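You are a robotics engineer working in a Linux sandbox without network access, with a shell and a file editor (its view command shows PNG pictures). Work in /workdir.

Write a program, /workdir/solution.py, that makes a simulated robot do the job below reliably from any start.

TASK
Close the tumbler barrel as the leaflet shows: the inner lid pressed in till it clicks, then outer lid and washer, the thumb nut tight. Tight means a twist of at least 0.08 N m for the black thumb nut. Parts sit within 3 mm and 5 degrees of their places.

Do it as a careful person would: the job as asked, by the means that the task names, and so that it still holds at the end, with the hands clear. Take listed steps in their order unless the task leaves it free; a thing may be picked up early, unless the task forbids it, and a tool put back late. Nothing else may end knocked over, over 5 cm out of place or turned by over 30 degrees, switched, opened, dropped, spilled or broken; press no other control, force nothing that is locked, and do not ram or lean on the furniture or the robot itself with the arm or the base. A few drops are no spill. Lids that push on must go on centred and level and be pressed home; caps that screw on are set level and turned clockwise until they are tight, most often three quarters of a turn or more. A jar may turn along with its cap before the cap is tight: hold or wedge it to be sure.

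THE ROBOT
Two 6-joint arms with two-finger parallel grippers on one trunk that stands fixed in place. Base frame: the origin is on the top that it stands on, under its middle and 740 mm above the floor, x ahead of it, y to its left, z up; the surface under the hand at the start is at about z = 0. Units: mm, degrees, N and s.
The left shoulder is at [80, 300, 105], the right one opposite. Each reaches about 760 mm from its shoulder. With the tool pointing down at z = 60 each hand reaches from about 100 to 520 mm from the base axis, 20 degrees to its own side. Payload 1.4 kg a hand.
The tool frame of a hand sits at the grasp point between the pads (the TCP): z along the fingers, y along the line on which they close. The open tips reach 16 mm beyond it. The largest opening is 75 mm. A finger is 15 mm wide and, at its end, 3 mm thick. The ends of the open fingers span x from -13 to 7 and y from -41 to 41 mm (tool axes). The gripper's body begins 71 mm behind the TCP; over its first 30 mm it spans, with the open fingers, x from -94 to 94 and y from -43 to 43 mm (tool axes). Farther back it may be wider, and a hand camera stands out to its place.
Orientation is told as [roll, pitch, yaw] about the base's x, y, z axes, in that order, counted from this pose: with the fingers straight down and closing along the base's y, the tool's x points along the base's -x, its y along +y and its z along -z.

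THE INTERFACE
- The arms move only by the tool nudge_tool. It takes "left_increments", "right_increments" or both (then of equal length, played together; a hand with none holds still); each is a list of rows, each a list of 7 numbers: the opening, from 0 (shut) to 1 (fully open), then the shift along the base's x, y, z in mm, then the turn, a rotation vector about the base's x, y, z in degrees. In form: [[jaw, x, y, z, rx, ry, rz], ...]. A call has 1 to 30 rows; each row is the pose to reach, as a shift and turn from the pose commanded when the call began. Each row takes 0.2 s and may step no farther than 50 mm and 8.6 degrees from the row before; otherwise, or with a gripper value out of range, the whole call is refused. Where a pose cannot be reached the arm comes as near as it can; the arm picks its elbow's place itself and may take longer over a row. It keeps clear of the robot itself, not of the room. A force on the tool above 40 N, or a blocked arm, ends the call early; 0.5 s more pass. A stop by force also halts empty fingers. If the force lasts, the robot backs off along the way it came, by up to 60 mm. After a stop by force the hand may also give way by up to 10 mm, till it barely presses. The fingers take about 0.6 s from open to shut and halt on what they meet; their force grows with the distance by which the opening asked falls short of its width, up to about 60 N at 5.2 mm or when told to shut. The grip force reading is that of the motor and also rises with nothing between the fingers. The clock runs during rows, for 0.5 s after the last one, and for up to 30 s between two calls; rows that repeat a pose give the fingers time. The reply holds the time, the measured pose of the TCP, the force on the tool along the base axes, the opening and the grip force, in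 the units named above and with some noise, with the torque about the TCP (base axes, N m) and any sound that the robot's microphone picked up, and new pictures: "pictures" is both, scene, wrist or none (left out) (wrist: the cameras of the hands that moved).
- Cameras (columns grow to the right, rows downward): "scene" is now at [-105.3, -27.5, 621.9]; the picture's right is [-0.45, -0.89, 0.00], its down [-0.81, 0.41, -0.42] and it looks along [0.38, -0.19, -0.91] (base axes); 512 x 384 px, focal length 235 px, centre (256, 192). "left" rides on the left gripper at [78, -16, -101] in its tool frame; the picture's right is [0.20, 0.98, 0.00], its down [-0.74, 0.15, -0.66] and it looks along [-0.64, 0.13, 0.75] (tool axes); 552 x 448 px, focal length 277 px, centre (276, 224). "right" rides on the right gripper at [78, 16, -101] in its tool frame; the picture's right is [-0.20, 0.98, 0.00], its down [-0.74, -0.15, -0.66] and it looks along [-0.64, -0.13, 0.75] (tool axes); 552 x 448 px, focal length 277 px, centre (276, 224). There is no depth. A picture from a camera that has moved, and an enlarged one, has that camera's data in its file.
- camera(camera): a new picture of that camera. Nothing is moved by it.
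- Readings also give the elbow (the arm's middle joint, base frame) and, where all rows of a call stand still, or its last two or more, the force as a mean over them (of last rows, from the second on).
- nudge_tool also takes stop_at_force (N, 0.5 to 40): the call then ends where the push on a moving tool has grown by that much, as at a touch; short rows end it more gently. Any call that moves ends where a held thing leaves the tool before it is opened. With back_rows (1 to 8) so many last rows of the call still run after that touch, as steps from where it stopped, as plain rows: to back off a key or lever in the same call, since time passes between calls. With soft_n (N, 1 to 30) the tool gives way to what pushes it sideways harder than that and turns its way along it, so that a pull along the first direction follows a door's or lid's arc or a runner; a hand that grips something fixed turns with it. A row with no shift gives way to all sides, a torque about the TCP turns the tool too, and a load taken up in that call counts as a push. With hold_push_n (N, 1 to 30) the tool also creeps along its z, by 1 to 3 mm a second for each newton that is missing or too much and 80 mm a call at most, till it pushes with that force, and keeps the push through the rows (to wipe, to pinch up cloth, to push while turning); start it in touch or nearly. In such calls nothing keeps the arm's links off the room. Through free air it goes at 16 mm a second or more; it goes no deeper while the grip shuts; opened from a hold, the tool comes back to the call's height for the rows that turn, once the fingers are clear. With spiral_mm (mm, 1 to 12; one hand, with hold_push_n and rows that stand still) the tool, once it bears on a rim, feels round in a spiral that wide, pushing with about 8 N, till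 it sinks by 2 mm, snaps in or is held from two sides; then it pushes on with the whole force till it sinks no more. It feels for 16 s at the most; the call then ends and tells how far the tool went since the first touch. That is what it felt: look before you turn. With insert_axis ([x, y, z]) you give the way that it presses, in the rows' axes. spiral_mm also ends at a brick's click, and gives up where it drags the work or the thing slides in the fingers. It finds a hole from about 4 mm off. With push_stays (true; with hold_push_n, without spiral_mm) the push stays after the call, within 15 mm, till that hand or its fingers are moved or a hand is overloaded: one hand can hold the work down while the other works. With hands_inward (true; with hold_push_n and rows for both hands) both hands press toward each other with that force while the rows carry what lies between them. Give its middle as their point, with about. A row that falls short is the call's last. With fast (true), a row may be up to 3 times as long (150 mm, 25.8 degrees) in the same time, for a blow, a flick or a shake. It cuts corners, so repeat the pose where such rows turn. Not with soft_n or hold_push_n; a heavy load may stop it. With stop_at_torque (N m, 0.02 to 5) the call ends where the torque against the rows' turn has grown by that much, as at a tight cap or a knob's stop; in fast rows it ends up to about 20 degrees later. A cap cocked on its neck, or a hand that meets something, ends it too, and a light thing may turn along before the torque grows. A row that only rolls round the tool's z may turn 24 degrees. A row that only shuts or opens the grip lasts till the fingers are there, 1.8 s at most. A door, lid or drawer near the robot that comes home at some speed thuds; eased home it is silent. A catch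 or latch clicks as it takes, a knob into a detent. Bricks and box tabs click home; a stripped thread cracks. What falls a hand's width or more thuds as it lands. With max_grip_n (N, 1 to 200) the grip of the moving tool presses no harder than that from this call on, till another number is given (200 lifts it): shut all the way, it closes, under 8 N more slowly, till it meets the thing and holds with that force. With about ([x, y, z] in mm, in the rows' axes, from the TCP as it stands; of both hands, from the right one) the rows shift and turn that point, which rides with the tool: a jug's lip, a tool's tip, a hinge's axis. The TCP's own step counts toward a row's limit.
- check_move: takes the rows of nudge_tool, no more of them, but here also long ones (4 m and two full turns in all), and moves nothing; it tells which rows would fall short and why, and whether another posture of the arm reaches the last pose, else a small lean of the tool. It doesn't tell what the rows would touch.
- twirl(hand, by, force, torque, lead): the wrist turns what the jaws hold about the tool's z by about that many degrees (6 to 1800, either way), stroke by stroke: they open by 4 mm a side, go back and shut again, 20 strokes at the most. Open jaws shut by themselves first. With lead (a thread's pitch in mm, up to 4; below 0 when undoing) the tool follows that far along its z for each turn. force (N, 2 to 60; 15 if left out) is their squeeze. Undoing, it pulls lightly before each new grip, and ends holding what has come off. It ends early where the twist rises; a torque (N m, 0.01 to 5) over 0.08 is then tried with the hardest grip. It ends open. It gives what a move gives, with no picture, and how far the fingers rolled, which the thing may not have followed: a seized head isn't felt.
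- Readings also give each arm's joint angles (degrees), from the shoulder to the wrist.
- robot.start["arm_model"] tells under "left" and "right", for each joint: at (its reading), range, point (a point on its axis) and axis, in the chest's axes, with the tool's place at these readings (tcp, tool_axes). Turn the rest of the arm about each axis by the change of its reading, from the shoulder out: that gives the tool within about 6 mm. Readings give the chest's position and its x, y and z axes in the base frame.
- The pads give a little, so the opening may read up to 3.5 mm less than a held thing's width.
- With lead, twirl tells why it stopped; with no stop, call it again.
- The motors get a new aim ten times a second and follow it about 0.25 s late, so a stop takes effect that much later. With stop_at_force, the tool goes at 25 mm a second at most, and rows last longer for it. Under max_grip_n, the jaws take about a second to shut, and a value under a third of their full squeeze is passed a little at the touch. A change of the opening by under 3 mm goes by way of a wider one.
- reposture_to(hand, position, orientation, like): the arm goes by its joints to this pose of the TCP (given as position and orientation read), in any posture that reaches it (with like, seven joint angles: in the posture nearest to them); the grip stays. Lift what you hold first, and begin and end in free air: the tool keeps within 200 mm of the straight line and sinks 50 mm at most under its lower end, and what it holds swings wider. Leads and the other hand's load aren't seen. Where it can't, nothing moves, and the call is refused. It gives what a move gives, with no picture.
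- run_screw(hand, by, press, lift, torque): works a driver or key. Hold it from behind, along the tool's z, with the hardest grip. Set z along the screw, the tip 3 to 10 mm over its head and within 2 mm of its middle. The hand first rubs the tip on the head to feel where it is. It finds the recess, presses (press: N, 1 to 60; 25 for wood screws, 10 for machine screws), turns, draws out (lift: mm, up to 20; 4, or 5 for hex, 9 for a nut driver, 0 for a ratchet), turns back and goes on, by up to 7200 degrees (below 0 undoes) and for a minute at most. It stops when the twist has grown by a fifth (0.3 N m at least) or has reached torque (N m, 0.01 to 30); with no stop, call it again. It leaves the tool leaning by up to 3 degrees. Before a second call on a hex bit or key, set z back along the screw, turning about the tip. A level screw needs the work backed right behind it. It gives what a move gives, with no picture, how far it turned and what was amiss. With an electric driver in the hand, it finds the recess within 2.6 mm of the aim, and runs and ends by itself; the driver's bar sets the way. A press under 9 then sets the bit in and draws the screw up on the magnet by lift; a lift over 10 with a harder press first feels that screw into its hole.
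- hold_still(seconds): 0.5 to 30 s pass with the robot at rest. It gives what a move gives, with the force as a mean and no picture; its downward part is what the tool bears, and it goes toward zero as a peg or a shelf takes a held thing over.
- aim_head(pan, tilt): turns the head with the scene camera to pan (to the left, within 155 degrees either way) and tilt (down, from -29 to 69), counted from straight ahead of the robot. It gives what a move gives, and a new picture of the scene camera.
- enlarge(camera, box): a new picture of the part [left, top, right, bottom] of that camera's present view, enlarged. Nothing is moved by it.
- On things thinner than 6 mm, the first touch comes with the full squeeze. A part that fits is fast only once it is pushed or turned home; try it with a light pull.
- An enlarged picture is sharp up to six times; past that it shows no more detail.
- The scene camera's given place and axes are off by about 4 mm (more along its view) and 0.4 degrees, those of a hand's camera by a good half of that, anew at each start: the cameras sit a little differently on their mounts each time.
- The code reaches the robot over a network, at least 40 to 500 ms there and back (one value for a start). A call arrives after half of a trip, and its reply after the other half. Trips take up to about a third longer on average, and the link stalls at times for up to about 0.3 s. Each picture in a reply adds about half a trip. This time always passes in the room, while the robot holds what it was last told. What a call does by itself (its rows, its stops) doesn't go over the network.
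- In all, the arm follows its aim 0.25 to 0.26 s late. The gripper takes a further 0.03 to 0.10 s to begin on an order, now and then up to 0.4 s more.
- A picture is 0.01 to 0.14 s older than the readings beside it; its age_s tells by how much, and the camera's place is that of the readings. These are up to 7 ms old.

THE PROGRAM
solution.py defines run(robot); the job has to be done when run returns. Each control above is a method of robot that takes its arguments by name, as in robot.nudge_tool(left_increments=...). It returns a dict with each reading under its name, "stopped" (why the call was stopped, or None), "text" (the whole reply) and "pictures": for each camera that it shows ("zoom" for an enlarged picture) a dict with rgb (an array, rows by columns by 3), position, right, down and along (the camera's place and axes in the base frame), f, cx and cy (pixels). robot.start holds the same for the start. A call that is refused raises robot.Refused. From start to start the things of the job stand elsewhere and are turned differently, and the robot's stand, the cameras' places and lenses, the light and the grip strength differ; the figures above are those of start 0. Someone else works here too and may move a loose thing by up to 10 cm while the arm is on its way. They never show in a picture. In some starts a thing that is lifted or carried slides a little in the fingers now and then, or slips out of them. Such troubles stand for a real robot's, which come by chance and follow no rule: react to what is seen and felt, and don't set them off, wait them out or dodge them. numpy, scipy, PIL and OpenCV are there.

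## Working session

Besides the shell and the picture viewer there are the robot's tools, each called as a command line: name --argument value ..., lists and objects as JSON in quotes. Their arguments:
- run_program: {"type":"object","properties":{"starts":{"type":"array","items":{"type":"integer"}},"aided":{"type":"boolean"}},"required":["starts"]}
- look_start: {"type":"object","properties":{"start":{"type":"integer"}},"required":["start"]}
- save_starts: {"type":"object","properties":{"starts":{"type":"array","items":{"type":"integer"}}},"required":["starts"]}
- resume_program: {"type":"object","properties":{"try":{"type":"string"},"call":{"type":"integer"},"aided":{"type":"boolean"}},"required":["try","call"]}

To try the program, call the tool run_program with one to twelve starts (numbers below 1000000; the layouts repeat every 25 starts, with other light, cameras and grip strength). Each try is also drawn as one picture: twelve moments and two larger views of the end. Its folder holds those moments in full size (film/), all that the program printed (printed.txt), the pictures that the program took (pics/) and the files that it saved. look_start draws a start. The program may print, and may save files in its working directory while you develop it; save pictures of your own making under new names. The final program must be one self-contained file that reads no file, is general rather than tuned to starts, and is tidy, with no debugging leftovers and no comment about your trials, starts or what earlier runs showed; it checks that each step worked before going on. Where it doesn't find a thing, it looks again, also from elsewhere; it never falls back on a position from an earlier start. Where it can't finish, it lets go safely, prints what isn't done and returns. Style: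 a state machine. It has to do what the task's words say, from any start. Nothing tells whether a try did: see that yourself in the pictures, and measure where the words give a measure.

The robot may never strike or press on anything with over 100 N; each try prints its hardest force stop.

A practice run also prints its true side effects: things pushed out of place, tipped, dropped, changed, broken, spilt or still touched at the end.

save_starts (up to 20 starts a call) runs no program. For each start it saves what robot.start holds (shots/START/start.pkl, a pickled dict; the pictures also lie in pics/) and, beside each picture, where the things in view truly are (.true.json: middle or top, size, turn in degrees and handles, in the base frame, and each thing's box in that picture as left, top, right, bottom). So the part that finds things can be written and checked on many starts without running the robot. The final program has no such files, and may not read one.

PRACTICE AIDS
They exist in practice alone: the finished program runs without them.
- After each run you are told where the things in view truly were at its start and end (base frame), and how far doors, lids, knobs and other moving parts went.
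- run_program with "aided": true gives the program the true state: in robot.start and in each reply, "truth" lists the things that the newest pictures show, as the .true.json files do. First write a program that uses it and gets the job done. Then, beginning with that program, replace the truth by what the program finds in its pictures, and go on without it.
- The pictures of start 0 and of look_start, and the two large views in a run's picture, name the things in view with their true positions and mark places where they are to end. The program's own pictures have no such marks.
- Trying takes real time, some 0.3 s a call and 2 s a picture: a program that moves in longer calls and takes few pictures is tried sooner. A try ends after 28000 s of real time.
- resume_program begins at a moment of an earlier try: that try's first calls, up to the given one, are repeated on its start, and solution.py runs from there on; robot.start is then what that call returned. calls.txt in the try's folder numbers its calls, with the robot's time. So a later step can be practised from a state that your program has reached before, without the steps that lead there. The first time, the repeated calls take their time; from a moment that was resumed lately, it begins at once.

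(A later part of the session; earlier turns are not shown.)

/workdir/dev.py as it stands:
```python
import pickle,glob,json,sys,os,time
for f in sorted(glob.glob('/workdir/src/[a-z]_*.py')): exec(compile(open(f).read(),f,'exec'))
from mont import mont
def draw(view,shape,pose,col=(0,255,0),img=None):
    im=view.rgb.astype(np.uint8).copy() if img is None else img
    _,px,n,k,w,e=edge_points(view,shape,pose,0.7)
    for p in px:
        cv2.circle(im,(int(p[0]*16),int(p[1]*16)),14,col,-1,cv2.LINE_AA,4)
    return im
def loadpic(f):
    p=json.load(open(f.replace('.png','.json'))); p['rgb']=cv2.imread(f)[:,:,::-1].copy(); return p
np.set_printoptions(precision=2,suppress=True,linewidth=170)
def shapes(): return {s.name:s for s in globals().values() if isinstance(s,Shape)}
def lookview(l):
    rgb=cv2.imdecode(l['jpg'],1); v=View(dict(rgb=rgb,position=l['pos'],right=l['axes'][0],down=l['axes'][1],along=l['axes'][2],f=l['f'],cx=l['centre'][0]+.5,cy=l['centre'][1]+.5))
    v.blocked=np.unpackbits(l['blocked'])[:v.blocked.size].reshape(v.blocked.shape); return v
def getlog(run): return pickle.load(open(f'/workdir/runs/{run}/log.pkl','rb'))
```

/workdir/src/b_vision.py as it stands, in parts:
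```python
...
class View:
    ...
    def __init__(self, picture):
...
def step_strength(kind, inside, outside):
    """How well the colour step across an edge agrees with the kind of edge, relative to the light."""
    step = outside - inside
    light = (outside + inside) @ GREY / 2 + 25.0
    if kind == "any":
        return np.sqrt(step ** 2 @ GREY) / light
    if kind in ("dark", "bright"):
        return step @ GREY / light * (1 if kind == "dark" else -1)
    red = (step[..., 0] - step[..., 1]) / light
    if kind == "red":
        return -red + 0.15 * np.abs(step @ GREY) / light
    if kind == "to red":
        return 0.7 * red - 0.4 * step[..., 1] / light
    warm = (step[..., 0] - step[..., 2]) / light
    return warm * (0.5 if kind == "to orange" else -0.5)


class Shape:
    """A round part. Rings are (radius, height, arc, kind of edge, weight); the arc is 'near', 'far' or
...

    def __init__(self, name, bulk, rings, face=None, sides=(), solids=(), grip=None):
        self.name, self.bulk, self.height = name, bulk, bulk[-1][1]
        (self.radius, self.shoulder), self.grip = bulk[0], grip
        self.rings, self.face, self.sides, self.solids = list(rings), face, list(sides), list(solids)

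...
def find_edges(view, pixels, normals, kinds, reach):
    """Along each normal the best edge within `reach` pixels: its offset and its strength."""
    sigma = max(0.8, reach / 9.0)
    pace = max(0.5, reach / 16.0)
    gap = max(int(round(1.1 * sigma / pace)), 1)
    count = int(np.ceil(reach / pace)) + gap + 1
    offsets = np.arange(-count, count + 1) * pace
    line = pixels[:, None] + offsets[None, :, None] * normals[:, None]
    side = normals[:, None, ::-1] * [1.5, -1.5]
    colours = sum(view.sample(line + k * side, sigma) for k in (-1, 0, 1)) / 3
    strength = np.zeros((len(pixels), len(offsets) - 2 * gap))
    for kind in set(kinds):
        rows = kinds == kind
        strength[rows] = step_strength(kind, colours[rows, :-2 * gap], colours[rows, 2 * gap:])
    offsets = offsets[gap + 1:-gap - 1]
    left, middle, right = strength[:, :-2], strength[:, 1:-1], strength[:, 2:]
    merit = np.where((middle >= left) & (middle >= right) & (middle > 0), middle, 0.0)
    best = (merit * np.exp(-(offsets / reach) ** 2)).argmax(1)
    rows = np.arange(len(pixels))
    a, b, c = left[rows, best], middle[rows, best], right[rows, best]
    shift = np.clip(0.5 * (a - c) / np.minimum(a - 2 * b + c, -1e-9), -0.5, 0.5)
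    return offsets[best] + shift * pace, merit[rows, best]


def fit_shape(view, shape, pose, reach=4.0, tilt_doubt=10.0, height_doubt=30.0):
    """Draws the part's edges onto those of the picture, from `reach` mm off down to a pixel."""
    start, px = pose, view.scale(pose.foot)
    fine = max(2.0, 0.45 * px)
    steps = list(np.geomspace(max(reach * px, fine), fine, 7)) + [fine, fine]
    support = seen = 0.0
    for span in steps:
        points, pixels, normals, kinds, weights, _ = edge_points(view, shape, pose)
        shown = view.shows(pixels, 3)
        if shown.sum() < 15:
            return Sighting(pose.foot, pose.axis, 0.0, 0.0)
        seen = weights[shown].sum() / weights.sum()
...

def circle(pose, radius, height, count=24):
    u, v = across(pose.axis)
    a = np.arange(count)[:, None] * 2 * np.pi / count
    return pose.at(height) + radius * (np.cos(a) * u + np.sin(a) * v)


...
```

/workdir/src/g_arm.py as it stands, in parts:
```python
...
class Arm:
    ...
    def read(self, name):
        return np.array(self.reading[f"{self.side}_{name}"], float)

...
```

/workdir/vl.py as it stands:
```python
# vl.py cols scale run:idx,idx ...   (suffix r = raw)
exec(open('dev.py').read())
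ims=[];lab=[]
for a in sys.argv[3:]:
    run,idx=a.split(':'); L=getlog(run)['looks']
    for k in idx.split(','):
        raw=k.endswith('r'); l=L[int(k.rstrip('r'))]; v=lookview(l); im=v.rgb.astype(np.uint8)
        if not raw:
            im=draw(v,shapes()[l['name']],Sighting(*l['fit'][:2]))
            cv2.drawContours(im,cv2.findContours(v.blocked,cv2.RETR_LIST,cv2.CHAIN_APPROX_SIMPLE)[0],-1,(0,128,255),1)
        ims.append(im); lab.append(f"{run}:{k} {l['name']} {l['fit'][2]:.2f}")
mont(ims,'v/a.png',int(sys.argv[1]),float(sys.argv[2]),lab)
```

```bash
cd /workdir && grep -n "^import pickle" runs/011_start3/solution.py; awk '/^def T\(name\)/{f=1} f' runs/011_start3/solution.py; cat runs/011_start3/log.txt | cut -c1-220 | head -150
```

```text
1206:import pickle,time,traceback
def T(name):
    o=ROB[0].truth.get(name); return o and (o['centre'],o['yaw'],o['tilt'],o['foot_top_z'])
def S(h,t):
    a,p=h.pose(); P(t,'tcp',p,'F',h.read('ft_force'),h.reading.get(h.side+'_mean force',''),'M',h.read('ft_torque'),'w',h.read('grip_width'),'strain',h.strain[:3])
def bring(job,h,shape,hover,seat):
    room=job.room; B=room.parts[BARREL]; held=h.load[1]
    tg=Sighting(B.at(seat)); yaw,m=h.best_yaw(shape,held,tg,[0,hover-seat],(BARREL,)); P('yaw',yaw,m)
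    axes,tcp=stance(held,tg,yaw); q=h.joints_for(axes,tcp+UP*(hover-seat)); P('q',q)
    return yaw,q
def main(robot):
    job=Job(robot); room=job.room
    room.leaflet=find_leaflet(View(robot.start['pictures']['scene']))
    for h in job.hands.values(): h.park()
    job.survey(); P({s.name:p.foot for s,p in room.parts.items()})
    h=job.hands['right']; h.get_bearings(); P('eye',h.eye-EYE_PLACE['right'],'err',h.errors)
    job.pick(h,INNER,0); S(h,'picked')
    yaw,q=bring(job,h,INNER,100,68)
    h.travel(h.viewpoint(BARREL,room.parts[BARREL],near=q)); B=h.sight(BARREL,15); P('B',B.foot,B.axis,T('tumbler barrel'))
    h.travel(q); held=h.check_load()
    seen,j=h.look(BARREL,Sighting(B.foot),3,0.1,0.1); P('partial',seen.moved(*h.pose(j)).foot-B.foot)
    axes,tcp=stance(held,Sighting(B.at(68)),yaw); h.move(axes,tcp+UP*16,.6); S(h,'over')
    left=h.lower(axes,tcp-UP*3,UP)-3; S(h,f'lowered {left:.1f}'); h.check_load()
    for k in range(8):
        h.push(-UP*4); S(h,f'push {k}')
        if 'click' in h.reading['text']: break
    P(T('inner lid'),h.load[1].moved(*h.pose()).foot-B.foot)
    h.ease(); S(h,'eased'); P(h.check_load().moved(*h.pose()).foot-B.foot)
    h.set_opening(36); held=h.load[1]; h.load=None; lid=held.moved(*h.pose()); a,p=h.pose(); h.move(a,p+UP*50,2); S(h,'up')
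    seen,j=h.look(INNER,lid,4); P('lid',seen.moved(*h.pose(j)).foot-B.foot); seen,j=h.look(BARREL,B,4); P('barrel',seen.moved(*h.pose(j)).foot-B.foot,T('inner lid'))
    BARREL.bulk=[(42,80),(9,85),(3,112)]; room.put(BARREL,seen.moved(*h.pose(j)))
    for shape,seat in ((OUTER,75),(WASHER,94),(NUT,96)):
        job.pick(h,shape,0); S(h,'picked '+shape.name)
        yaw,q=bring(job,h,shape,132,seat)
        if shape is OUTER:
            h.travel(h.viewpoint(BARREL,room.parts[BARREL],near=q)); B=Sighting(room.parts[BARREL].foot)
            seen,j=h.look(BARREL,B,6); P('barrel',seen.moved(*h.pose(j)).foot-B.foot)
            seen,j=h.look(INNER,Sighting(B.at(68)),4); lid=seen.moved(*h.pose(j)); P('lid',lid.foot-B.foot,lid.axis); top=lid.at(6)
        h.travel(q); held=h.check_load()
        if shape is OUTER:
            seen,j=h.look(BARREL,B,3,0.1,0.1); P('partial',seen.moved(*h.pose(j)).foot-B.foot); top[2]=74
        else:
            seen,j=h.look(OUTER,Sighting(B.at(75)),6); lid=seen.moved(*h.pose(j)); P('lid',lid.foot-B.foot,lid.axis); top=lid.at(12)
            h.look(WASHER,Sighting(lid.at(19+8)),10)
        tg=Sighting([*top[:2],B.foot[2]+seat])
        axes,tcp=stance(held,tg,yaw); h.move(axes,tcp+UP*(117-seat),.5); S(h,'over'); h.check_load()
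        left=h.lower(axes,tcp-UP*4,UP)-4; S(h,f'lowered {left:.1f}'); P(h.check_load().moved(*h.pose()).foot-B.foot)
        if shape is NUT: break
        h.ease(); h.set_opening(shape.grip.width+16); held=h.load[1]; h.load=None; lid=held.moved(*h.pose()); a,p=h.pose(); h.move(a,np.r_[p[:2],140],2); S(h,'up')
        seen,j=h.look(shape,lid,5); P('part',seen.moved(*h.pose(j)).foot-B.foot,T('outer lid'),T('brass washer'))
        BARREL.bulk=[(46,84),(14,96),(3,112)]
    P('ERR',h.errors,T('black thumb nut'))
    job.robot=None
    for x in job.hands.values(): x.robot=None
    pickle.dump(dict(errors=h.errors,eye=h.eye,first=h.first_joints,held=(h.load[1].foot,h.load[1].axis),B=B.foot,yaw=yaw,leaflet=room.leaflet,strain=h.strain),open('state.pkl','wb'))
def run(robot):
    try: main(Spy(robot))
    except Exception: P(traceback.format_exc()[-900:]); print('EXC')
    dump()
[10]  look 0 washer foot [ 699.35 -541.      5.36] off [0. 0. 0.] tilt 0.0 sup 0.00 seen 1.00
[11]  look 1 washer foot [ 229.85 -256.36    9.74] off [15.06  5.57  6.54] tilt 10.8 sup 0.87 seen 1.00
[11] {'barrel': array([126.57, -47.35,   0.  ]), 'inner lid': array([ 283.88, -166.84,    9.23]), 'outer lid': array([ 293.59, -295.05,    9.  ]), 'thumb nut': array([ 427.83, -412.38,    0.  ]), 'washer': array([ 226.02
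[15]  look 2 barrel foot [-42.85  39.15 130.61] off [-24.43  28.49  -7.89] tilt 4.8 sup 0.80 seen 0.90
[17]  look 3 inner lid foot [-17.02   2.02  53.22] off [3.15 1.89 1.27] tilt 0.9 sup 0.89 seen 1.00
[20]  look 4 outer lid foot [ 2.56  0.22 54.3 ] off [-4.99 -0.06  5.69] tilt 0.4 sup 0.80 seen 1.00
[20] eye [0.16 2.64 2.02] err [ 0.27  0.78  1.46  2.77 -1.24 -0.04 -1.83  1.11 -0.95 -3.45]
[23]  look 5 inner lid foot [-0.41  2.43 75.77] off [ 0.59  3.49 -2.1 ] tilt 1.0 sup 0.94 seen 0.99
[25]  look 6 inner lid foot [ 2.62  0.32 38.71] off [1.28 1.28 0.53] tilt 0.1 sup 0.87 seen 0.89
[32]  look 7 inner lid foot [-1.03  0.15 22.01] off [-1.66 -0.29 -0.69] tilt 0.4 sup 0.86 seen 0.79
[32] picked tcp [ 283.39 -165.82   66.53] F [ 0.7 -0.2 -2.1]  M [ 0.   -0.04 -0.02] w 16.7 strain [0. 0. 0.]
[32] yaw 84.0 48.860805255738086
[32] q [80.01  5.82 97.58 71.91  0.56  2.08]
[34]  look 8 barrel foot [ 18.67 -39.74 166.61] off [-6.87  4.1  -2.46] tilt 1.3 sup 0.85 seen 0.70
[34] B [122.9  -43.15   2.76] [ 0.02 -0.01  1.  ] ([126.0, -47.0, 40.0], -113.0, 0, [0.0, 80.0])
[36]  look 9 inner lid foot [-1.04 -0.   21.97] off [-0.01 -0.15 -0.04] tilt 0.6 sup 0.79 seen 0.79
[37]  look 10 barrel foot [ -3.62  -0.33 122.62] off [ 0.46 -2.14 -0.01] tilt 0.1 sup 0.60 seen 0.53
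[37] partial [ 2.13 -0.98  0.34]
[44] over tcp [124.13 -44.1  108.53] F [-0.3  0.2 -0.7]  M [0.06 0.   0.  ] w 16.7 strain [0. 0. 0.]
[53] lowered 2.1 tcp [124.27 -44.72  94.81] F [-0.2  0.6  4.1]  M [0.02 0.01 0.  ] w 16.7 strain [-0.01  0.24 -3.95]
[54]  look 11 inner lid foot [-1.09 -0.01 22.02] off [-0.05 -0.01  0.05] tilt 0.2 sup 0.67 seen 0.79
[55] push 0 tcp [124.06 -44.73  94.2 ] F [-0.1  1.1  7.6]  M [-0.02  0.03  0.04] w 16.7 strain [-0.33 -1.55 -9.47]
[56] push 1 tcp [124.11 -44.92  93.73] F [ 0.   0.9 10.6]  M [-0.01 -0.02  0.03] w 16.7 strain [ -0.65  -3.35 -14.99]
[57] push 2 tcp [123.74 -45.37  92.67] F [-0.6  0.6 11.8]  M [-0.02  0.11  0.03] w 16.7 strain [ -0.97  -5.15 -20.5 ]
[58] push 3 tcp [123.56 -45.38  92.37] F [-0.2  1.5 15.3]  M [-0.18  0.08  0.03] w 16.7 strain [ -1.28  -6.91 -25.97]
[59] push 4 tcp [123.35 -45.37  92.  ] F [-0.1  0.3 19.9]  M [-0.13  0.03 -0.03] w 16.7 strain [ -1.58  -8.67 -31.44]
[60] push 5 tcp [123.   -45.29  91.67] F [ 0.4  0.1 21.8]  M [-0.11  0.08  0.02] w 16.7 strain [ -1.88 -10.43 -36.9 ]
[61] push 6 tcp [122.69 -46.65  89.92] F [ 0.6  0.4 24.5]  M [-0.23  0.07 -0.04] w 16.7 strain [ -2.17 -12.13 -42.33]
[62] push 7 tcp [122.49 -47.1   87.69] F [-0.4  0.  27.4]  M [-0.17  0.03  0.02] w 16.7 strain [ -2.45 -13.8  -47.7 ]
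[62] ([126.0, -47.0, 90.0], -172.0, 0, [68.0, 112.0]) [-0.75 -3.67 62.88]
[63] eased tcp [123.88 -45.35  94.08] F [1.4 7.6 2.8]  M [-0.29  0.15  0.04] w 16.7 strain [0. 0. 0.]
[64]  look 12 inner lid foot [-1.42  0.12 21.83] off [-0.33  0.13 -0.19] tilt 1.7 sup 0.68 seen 0.79
[64] [ 0.82 -1.05 69.47]
[67] up tcp [127.88 -45.16 142.28] F [ 0.3  0.9 -1.5]  M [ 0.04 -0.08  0.01] w 35.6 strain [0. 0. 0.]
[68]  look 13 inner lid foot [-1.33  5.08 70.  ] off [ 0.33  4.32 -0.23] tilt 1.2 sup 0.73 seen 0.97
[68] lid [ 0.49 -1.13 69.58]
[69]  look 14 barrel foot [ -3.47   6.53 139.96] off [-0.33  0.53  0.5 ] tilt 0.6 sup 0.77 seen 0.97
[69] barrel [-0.33  0.28 -0.41] ([126.0, -47.0, 90.0], -172.0, 0, [68.0, 112.0])
[72]  look 15 outer lid foot [-2.54  0.01 70.07] off [-0.48  1.01  1.86] tilt 0.8 sup 0.80 seen 0.97
[74]  look 16 outer lid foot [ 1.48  0.96 40.96] off [0.2  1.04 0.16] tilt 0.5 sup 0.80 seen 0.91
[81]  look 17 outer lid foot [ 0.18 -0.13 24.93] off [ 0.31  0.03 -0.11] tilt 0.4 sup 0.66 seen 0.84
[81] picked outer lid tcp [ 297.36 -298.16   65.98] F [ 5.3 -0.7 -0.4]  M [0.04 0.03 0.09] w 26.7 strain [0. 0. 0.]
[81] yaw 84.0 44.88610068631044
[81] q [81.18  6.67 88.66 79.    0.75  1.  ]
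[83]  look 18 barrel foot [ -0.31  90.79 136.56] off [ 1.27 -2.21 -2.61] tilt 0.7 sup 0.75 seen 0.88
[83] barrel [ 2.46 -1.23  2.88]
[84]  look 19 inner lid foot [ 1.32 84.74 66.91] off [ 2.67 -2.82 -4.48] tilt 1.2 sup 0.68 seen 0.94
[84] lid [ 2.92 -2.61 72.8 ] [ 0.01 -0.02  1.  ]
[86]  look 20 outer lid foot [ 0.56 -0.05 24.99] off [0.37 0.08 0.05] tilt 0.6 sup 0.56 seen 0.84
[87]  look 21 barrel foot [ -0.09   0.73 157.38] off [-0.08 -1.29  0.  ] tilt 0.0 sup 0.55 seen 0.46
[87] partial [ 1.76 -0.46  0.2 ]
[93] over tcp [125.77 -44.62 141.99] F [-0.2  2.6  0.1]  M [ 0.02 -0.03 -0.05] w 26.7 strain [0. 0. 0.]
[94]  look 22 outer lid foot [ 0.18 -0.11 24.93] off [-0.37 -0.07 -0.06] tilt 0.7 sup 0.69 seen 0.84
[112] lowered 1.9 tcp [125.75 -45.27 101.86] F [-0.5  2.6  3.2]  M [-0.04  0.    0.02] w 26.7 strain [-0.14  0.2  -3.69]
[113]  look 23 outer lid foot [-0.11 -0.17 24.98] off [-0.29 -0.05  0.05] tilt 1.2 sup 0.68 seen 0.83
[113] [ 3.05 -2.34 76.88]
[116] up tcp [126.04 -44.57 138.12] F [ 1.2  0.4 -0.1]  M [ 0.03 -0.02 -0.01] w 43.7 strain [0. 0. 0.]
[117]  look 24 outer lid foot [ 0.85 -0.02 61.56] off [0.31 0.31 0.33] tilt 0.7 sup 0.68 seen 0.95
[117] part [ 2.82 -2.78 76.75] ([126.0, -47.0, 84.0], 20.0, 0, [74.0, 93.0]) ([227.0, -254.0, 18.0], 123.0, 0, [17.0, 19.0])
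[120]  look 25 washer foot [ 2.48 -1.94 46.68] off [ 2.76 -0.59 -3.84] tilt 3.3 sup 0.80 seen 1.00
[122]  look 26 washer foot [-1.43  1.15 30.99] off [-2.19  0.67  3.56] tilt 3.6 sup 0.79 seen 1.00
[131]  look 27 washer foot [ 1.77  0.31 10.65] off [ 1.64  1.3  -2.14] tilt 2.6 sup 0.86 seen 0.79
[131] picked washer tcp [ 225.21 -254.06   62.23] F [ 0.3  0.4 -1.4]  M [ 0.04 -0.05 -0.05] w 18.9 strain [0. 0. 0.]
[131] yaw 84.0 48.9579273788357
[131] q [81.52  4.69 93.79 73.76  0.17  0.63]
[133]  look 28 washer foot [ 0.79  0.2  11.97] off [-0.98 -0.11  1.32] tilt 0.9 sup 0.77 seen 0.82
[134]  look 29 outer lid foot [ 6.17 -1.09 68.21] off [ 1.27 -3.19 -1.55] tilt 1.5 sup 0.68 seen 0.88
[134] lid [ 3.13 -1.74 76.54] [ 0.01 -0.02  1.  ]
[135]  look 30 washer foot [ 5.32 -1.91 41.21] off [0. 0. 0.] tilt 0.0 sup 0.00 seen 1.00
[143] over tcp [127.   -44.24 128.89] F [1.1 2.  0.5]  M [ 0.    0.06 -0.01] w 18.9 strain [0. 0. 0.]
[144]  look 31 washer foot [-1.5  -0.4  14.58] off [-2.28 -0.6   2.61] tilt 2.0 sup 0.76 seen 0.81
[147] lowered 22.4 tcp [126.77 -44.38 128.4 ] F [0.8 2.7 6.1]  M [-0.07  0.03  0.  ] w 18.9 strain [-0.43  0.02 -7.37]
[148]  look 32 washer foot [ 1.29  0.26 11.3 ] off [ 2.78  0.66 -3.28] tilt 1.6 sup 0.84 seen 0.80
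[148] [  3.99  -2.31 117.06]
[151] up tcp [127.17 -46.89 139.54] F [ 0.7 -1.4 -1.4]  M [ 0.04  0.01 -0.02] w 36.0 strain [0. 0. 0.]
[152]  look 33 washer foot [ 1.71  0.4  21.46] off [0. 0. 0.] tilt 0.0 sup 0.00 seen 1.00
[152] part [  4.43  -5.07 118.  ] ([126.0, -47.0, 84.0], 20.0, 0, [74.0, 93.0]) ([146.0, -63.0, 83.0], -94.0, 180, [82.0, 84.0])
[155]  look 34 thumb nut foot [-4.83 -2.47 60.4 ] off [-3.13 -2.23 -2.37] tilt 1.7 sup 0.64 seen 1.00
[157]  look 35 thumb nut foot [ 1.55 -1.02 35.3 ] off [-0.59  0.19  1.25] tilt 1.7 sup 0.64 seen 1.00
[164]  look 36 thumb nut foot [-0.81  0.16 17.13] off [-0.73 -0.18 -2.43] tilt 2.5 sup 0.66 seen 0.75
[164] picked thumb nut tcp [ 430.4  -415.5    55.39] F [ 4.3 -1.9  1.1]  M [-0.03  0.04 -0.02] w 26.7 strain [0. 0. 0.]
[164] yaw 12.0 45.52965589905734
[164] q [ 70.84  -0.32  98.02  75.76   2.83 -60.79]
[166]  look 37 thumb nut foot [-1.11 -0.06 17.61] off [-0.29 -0.22  0.48] tilt 0.4 sup 0.63 seen 0.76
[167]  look 38 outer lid foot [-6.15 -2.54 74.91] off [-2.15 -1.45 -1.15] tilt 1.1 sup 0.76 seen 0.75
[167] lid [ 2.97 -1.71 76.05] [ 0.01 -0.01  1.  ]
[168]  look 39 washer foot [-6.07 -2.77 47.87] off [0. 0. 0.] tilt 0.0 sup 0.00 seen 1.00
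[172] over tcp [125.   -45.5  134.93] F [-0.5  0.4  0.5]  M [-0.04 -0.02 -0.01] w 26.7 strain [0. 0. 0.]
[173]  look 40 thumb nut foot [-1.09 -0.02 17.6 ] off [ 0.01  0.04 -0.01] tilt 0.3 sup 0.62 seen 0.76
[180] lowered 10.6 tcp [124.21 -46.04 124.23] F [-0.5  0.6  5.9]  M [-0.31 -0.03 -0.01] w 26.7 strain [ 0.71  0.46 -4.79]
[181]  look 41 thumb nut foot [-1.03 -0.09 17.41] off [ 0.06 -0.07 -0.19] tilt 1.1 sup 0.59 seen 0.77
[181] [  2.13  -2.48 106.81]
[181] ERR [ 0.13  0.43  1.09  4.03 -0.62  1.8  -1.31  0.95  0.4  -2.64] ([126.0, -47.0, 109.0], -49.0, 1, [101.0, 116.0])
```

View /workdir/runs/011_start3/film.png

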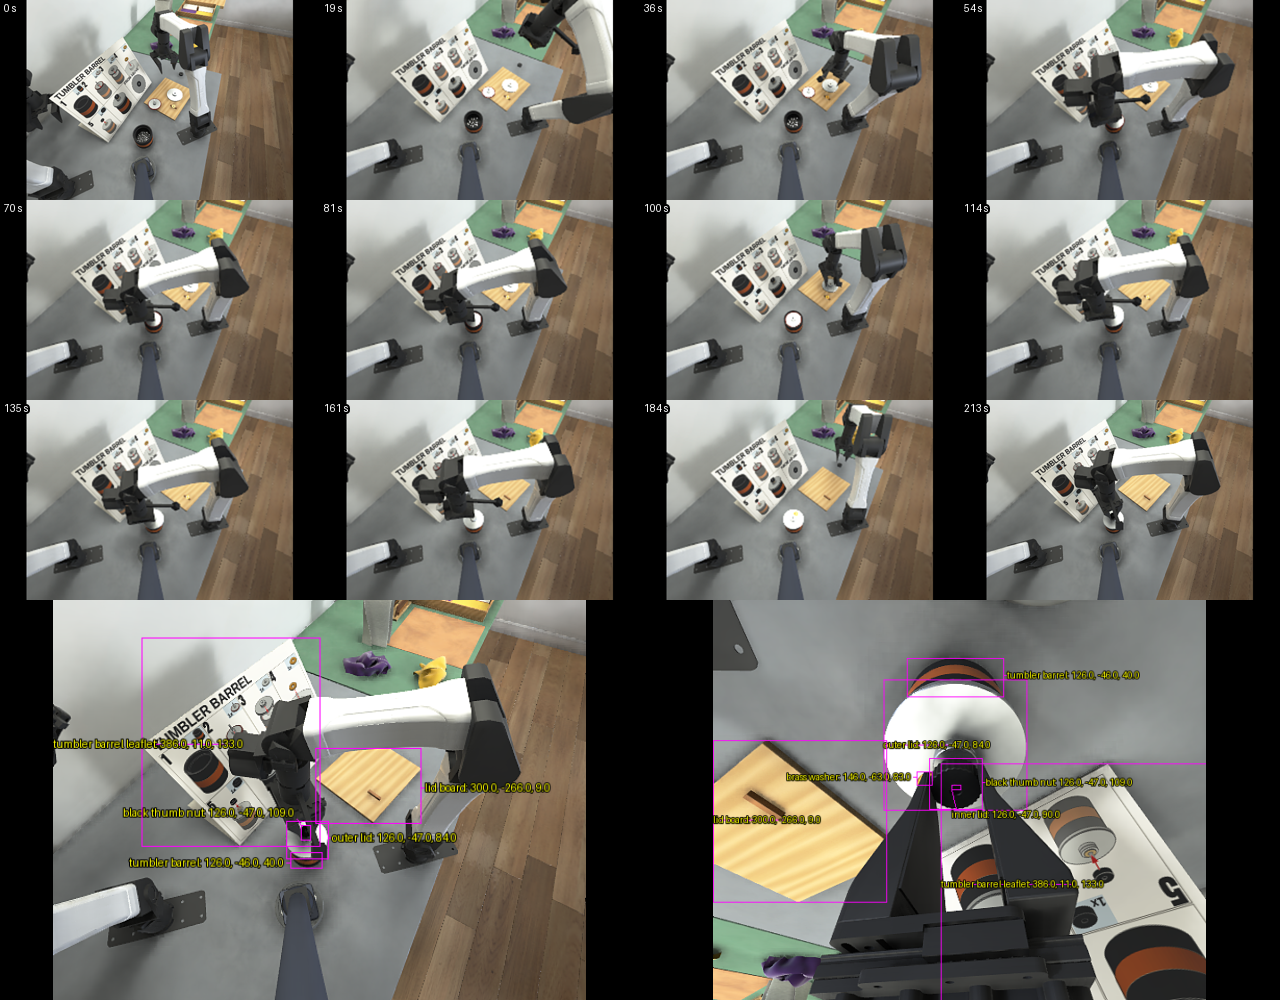

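```bash
cd /workdir && python3 vl.py 3 0.9 011_start3:13r,14r,24r,30r,28r,37r
```

```text
(no output)
```

View /workdir/v/a.png

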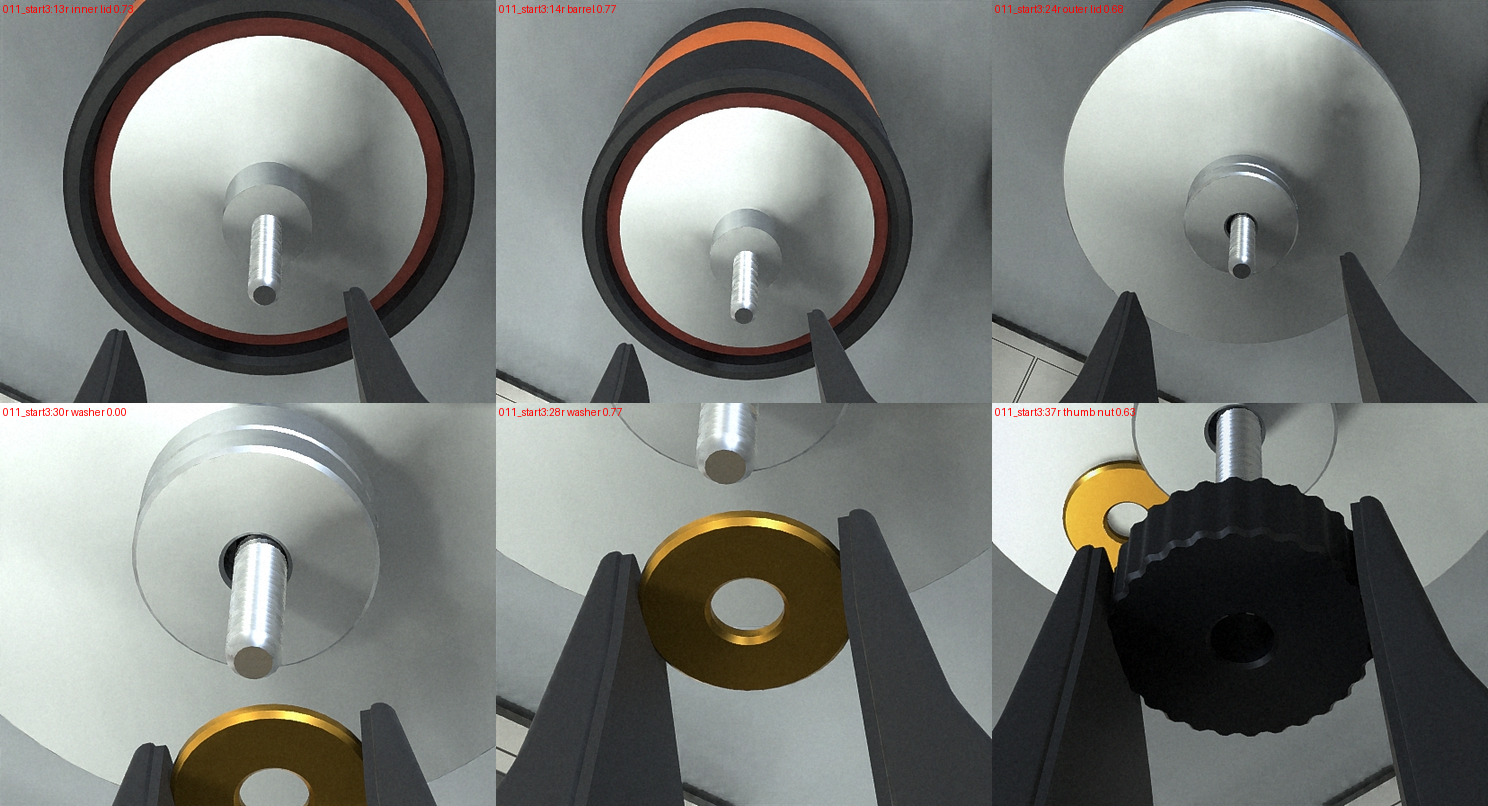

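```bash
cd /workdir && cp -r src src_old1 && python3 - <<'EOF'
import re
def sub(f,a,b,n=1):
    s=open(f).read(); assert a in s,(f,a); open(f,'w').write(s.replace(a,b) if n==0 else s.replace(a,b,n))
# vision: face-boundary edges, slack
f='src/b_vision.py'
sub(f,'''    if kind == "any":
        return''','''    if kind in ("any", "rim", "hole"):
        return''')
sub(f,'''    def __init__(self, name, bulk, rings, face=None, sides=(), solids=(), grip=None):
        self.name, self.bulk, self.height = name, bulk, bulk[-1][1]
''','''    def __init__(self, name, bulk, rings, face=None, sides=(), solids=(), slack=0.45, grip=None):
        self.name, self.bulk, self.height, self.slack = name, bulk, bulk[-1][1], slack
''')
sub(f,'''    best = (merit * np.exp(-(offsets / reach) ** 2)).argmax(1)
''','''    liking = merit * np.exp(-(offsets / reach) ** 2)
    for kind, order in (("rim", 1), ("hole", -1)):
        rows = kinds == kind
        passed = np.maximum.accumulate(merit[rows, ::order], 1)
        liking[rows, 1 if order > 0 else -2::order] *= np.exp(-(passed[:, :-1] / 0.06) ** 2) + 0.02
    best = liking.argmax(1)
''')
sub(f,'fine = max(2.0, 0.45 * px)','fine = max(2.0, shape.slack * px)')
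sub(f,'\n\n\n\ndef circle','\n\n\ndef circle')
EOF
cat > src/c_shapes.py <<'EOF'


# ---------------------------------------------------------------- the parts

# How a part is taken: its width there, the height of the fingertips, of the approach above that, and the squeeze.
Grip = namedtuple("Grip", "width tips rise force")
INNER = Shape("inner lid", [(36.5, 6), (9, 17), (3, 44)],
              rings=[(33, 6, "all", "to red", 1), (36.3, 4.8, "far", "red", 0.7), (36.2, 0.6, "near", "red", 0.4),
                     (9, 6, "near", "dark", 0.6), (9, 16.8, "near", "bright", 0.6)],
              face=("steel", 14, 29, 6), solids=[(9, 6, 17), (3.7, 17, 44)], grip=Grip(18, 7.5, 55, 40))
OUTER = Shape("outer lid", [(45.5, 8.5), (14, 19)],
              rings=[(45.3, 8.4, "far", "any", 1), (45.3, 8.4, "near", "bright", 1), (13.7, 19, "far", "any", 0.4),
                     (13.6, 19, "near", "bright", 0.5), (3.6, 18.8, "all", "dark", 0.7)],
              face=("steel", 22, 41, 8.4), grip=Grip(28, 10, 40, 40))
WASHER = Shape("washer", [(10, 2)],
               rings=[(9.5, 1.8, "far", "any", 1), (9.7, 1.2, "near", "any", 1), (3.35, 1.3, "all", "any", 1)],
               face=("brass", 5, 8, 2), grip=Grip(19.5, -2.5, 35, 25))
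NUT = Shape("thumb nut", [(14, 14)],
            rings=[(13.6, 13.5, "far", "dark", 1), (13.4, 4.5, "near", "dark", 1), (3.15, 14, "all", "dark", 1)],
            face=("black", 5, 11, 14), sides=[(13.6, 5, 13, "dark", 0.5)], slack=1.0, grip=Grip(27.5, 4.5, 40, 40))
STUD_TIP = Shape("stud", [(2.1, 0)], rings=[(2.1, 0, "all", "rim", 1)], slack=0.3)
STUD_TOP = 112.0
# The height of each part's foot above the barrel's: where it belongs, and where it first meets the barrel or stud.
SEAT = {INNER: 68.0, OUTER: 74.0, WASHER: 93.0, NUT: 95.0}
ENTRY = {INNER: 80.0, OUTER: 106.0, WASHER: STUD_TOP, NUT: STUD_TOP}


def seated(shape, count):
    """The first rings of a part, at its seat on the barrel."""
    return [(r, z + SEAT[shape], *rest) for r, z, *rest in shape.rings[:count]]


BAND = [(42, 2.1, "near", "dark", 0.4), (42.2, 25.5, "near", "orange", 1), (42.2, 49.5, "near", "to orange", 1)]
MOUTH = [(42, 78.9, "far", "dark", 1)]
BARREL = Shape("barrel", [(42, 80)], BAND + MOUTH + [(32, 68, "far", "dark", 0.5), (37, 78.4, "far", "dark", 0.3)],
               sides=[(42, 54, 78, "dark", 1)])
WITH_INNER = Shape("barrel", [(42, 80), (9, 85), (3, STUD_TOP)], BAND + MOUTH + seated(INNER, 1),
                   sides=BARREL.sides, solids=[(3.7, 85, STUD_TOP)])
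WITH_OUTER = Shape("barrel", [(45.5, 82), (14, 95), (3, STUD_TOP)], BAND + seated(OUTER, 2), solids=[(45.5, 74, 82)])
CLOSED = Shape("barrel", [(45.5, 82), (14, STUD_TOP)], WITH_OUTER.rings, solids=WITH_OUTER.solids)
# The barrel as it stands before each part goes on.
BEFORE = {INNER: BARREL, OUTER: WITH_INNER, WASHER: WITH_OUTER, NUT: WITH_OUTER}
EOF
grep -n "BARREL" src/[d-i]*.py
```

```text
src/e_scene.py:105:            found.append(locate(view, shape, place, 0, 0.3 if shape is BARREL else 10 if found else 20, 8))
src/h_hand.py:115:        if room.stays[shape].doubts[3] < 1 and shape is not BARREL:
src/h_hand.py:169:        large = [shape for shape in (BARREL, INNER, OUTER) if shape in self.room.parts]
src/i_job.py:29:        for shape in (BARREL, INNER, OUTER, NUT, WASHER):
src/i_job.py:34:                    pose = locate(close, shape, pose, 25, 0.3 if shape is BARREL else 20, 8)
```

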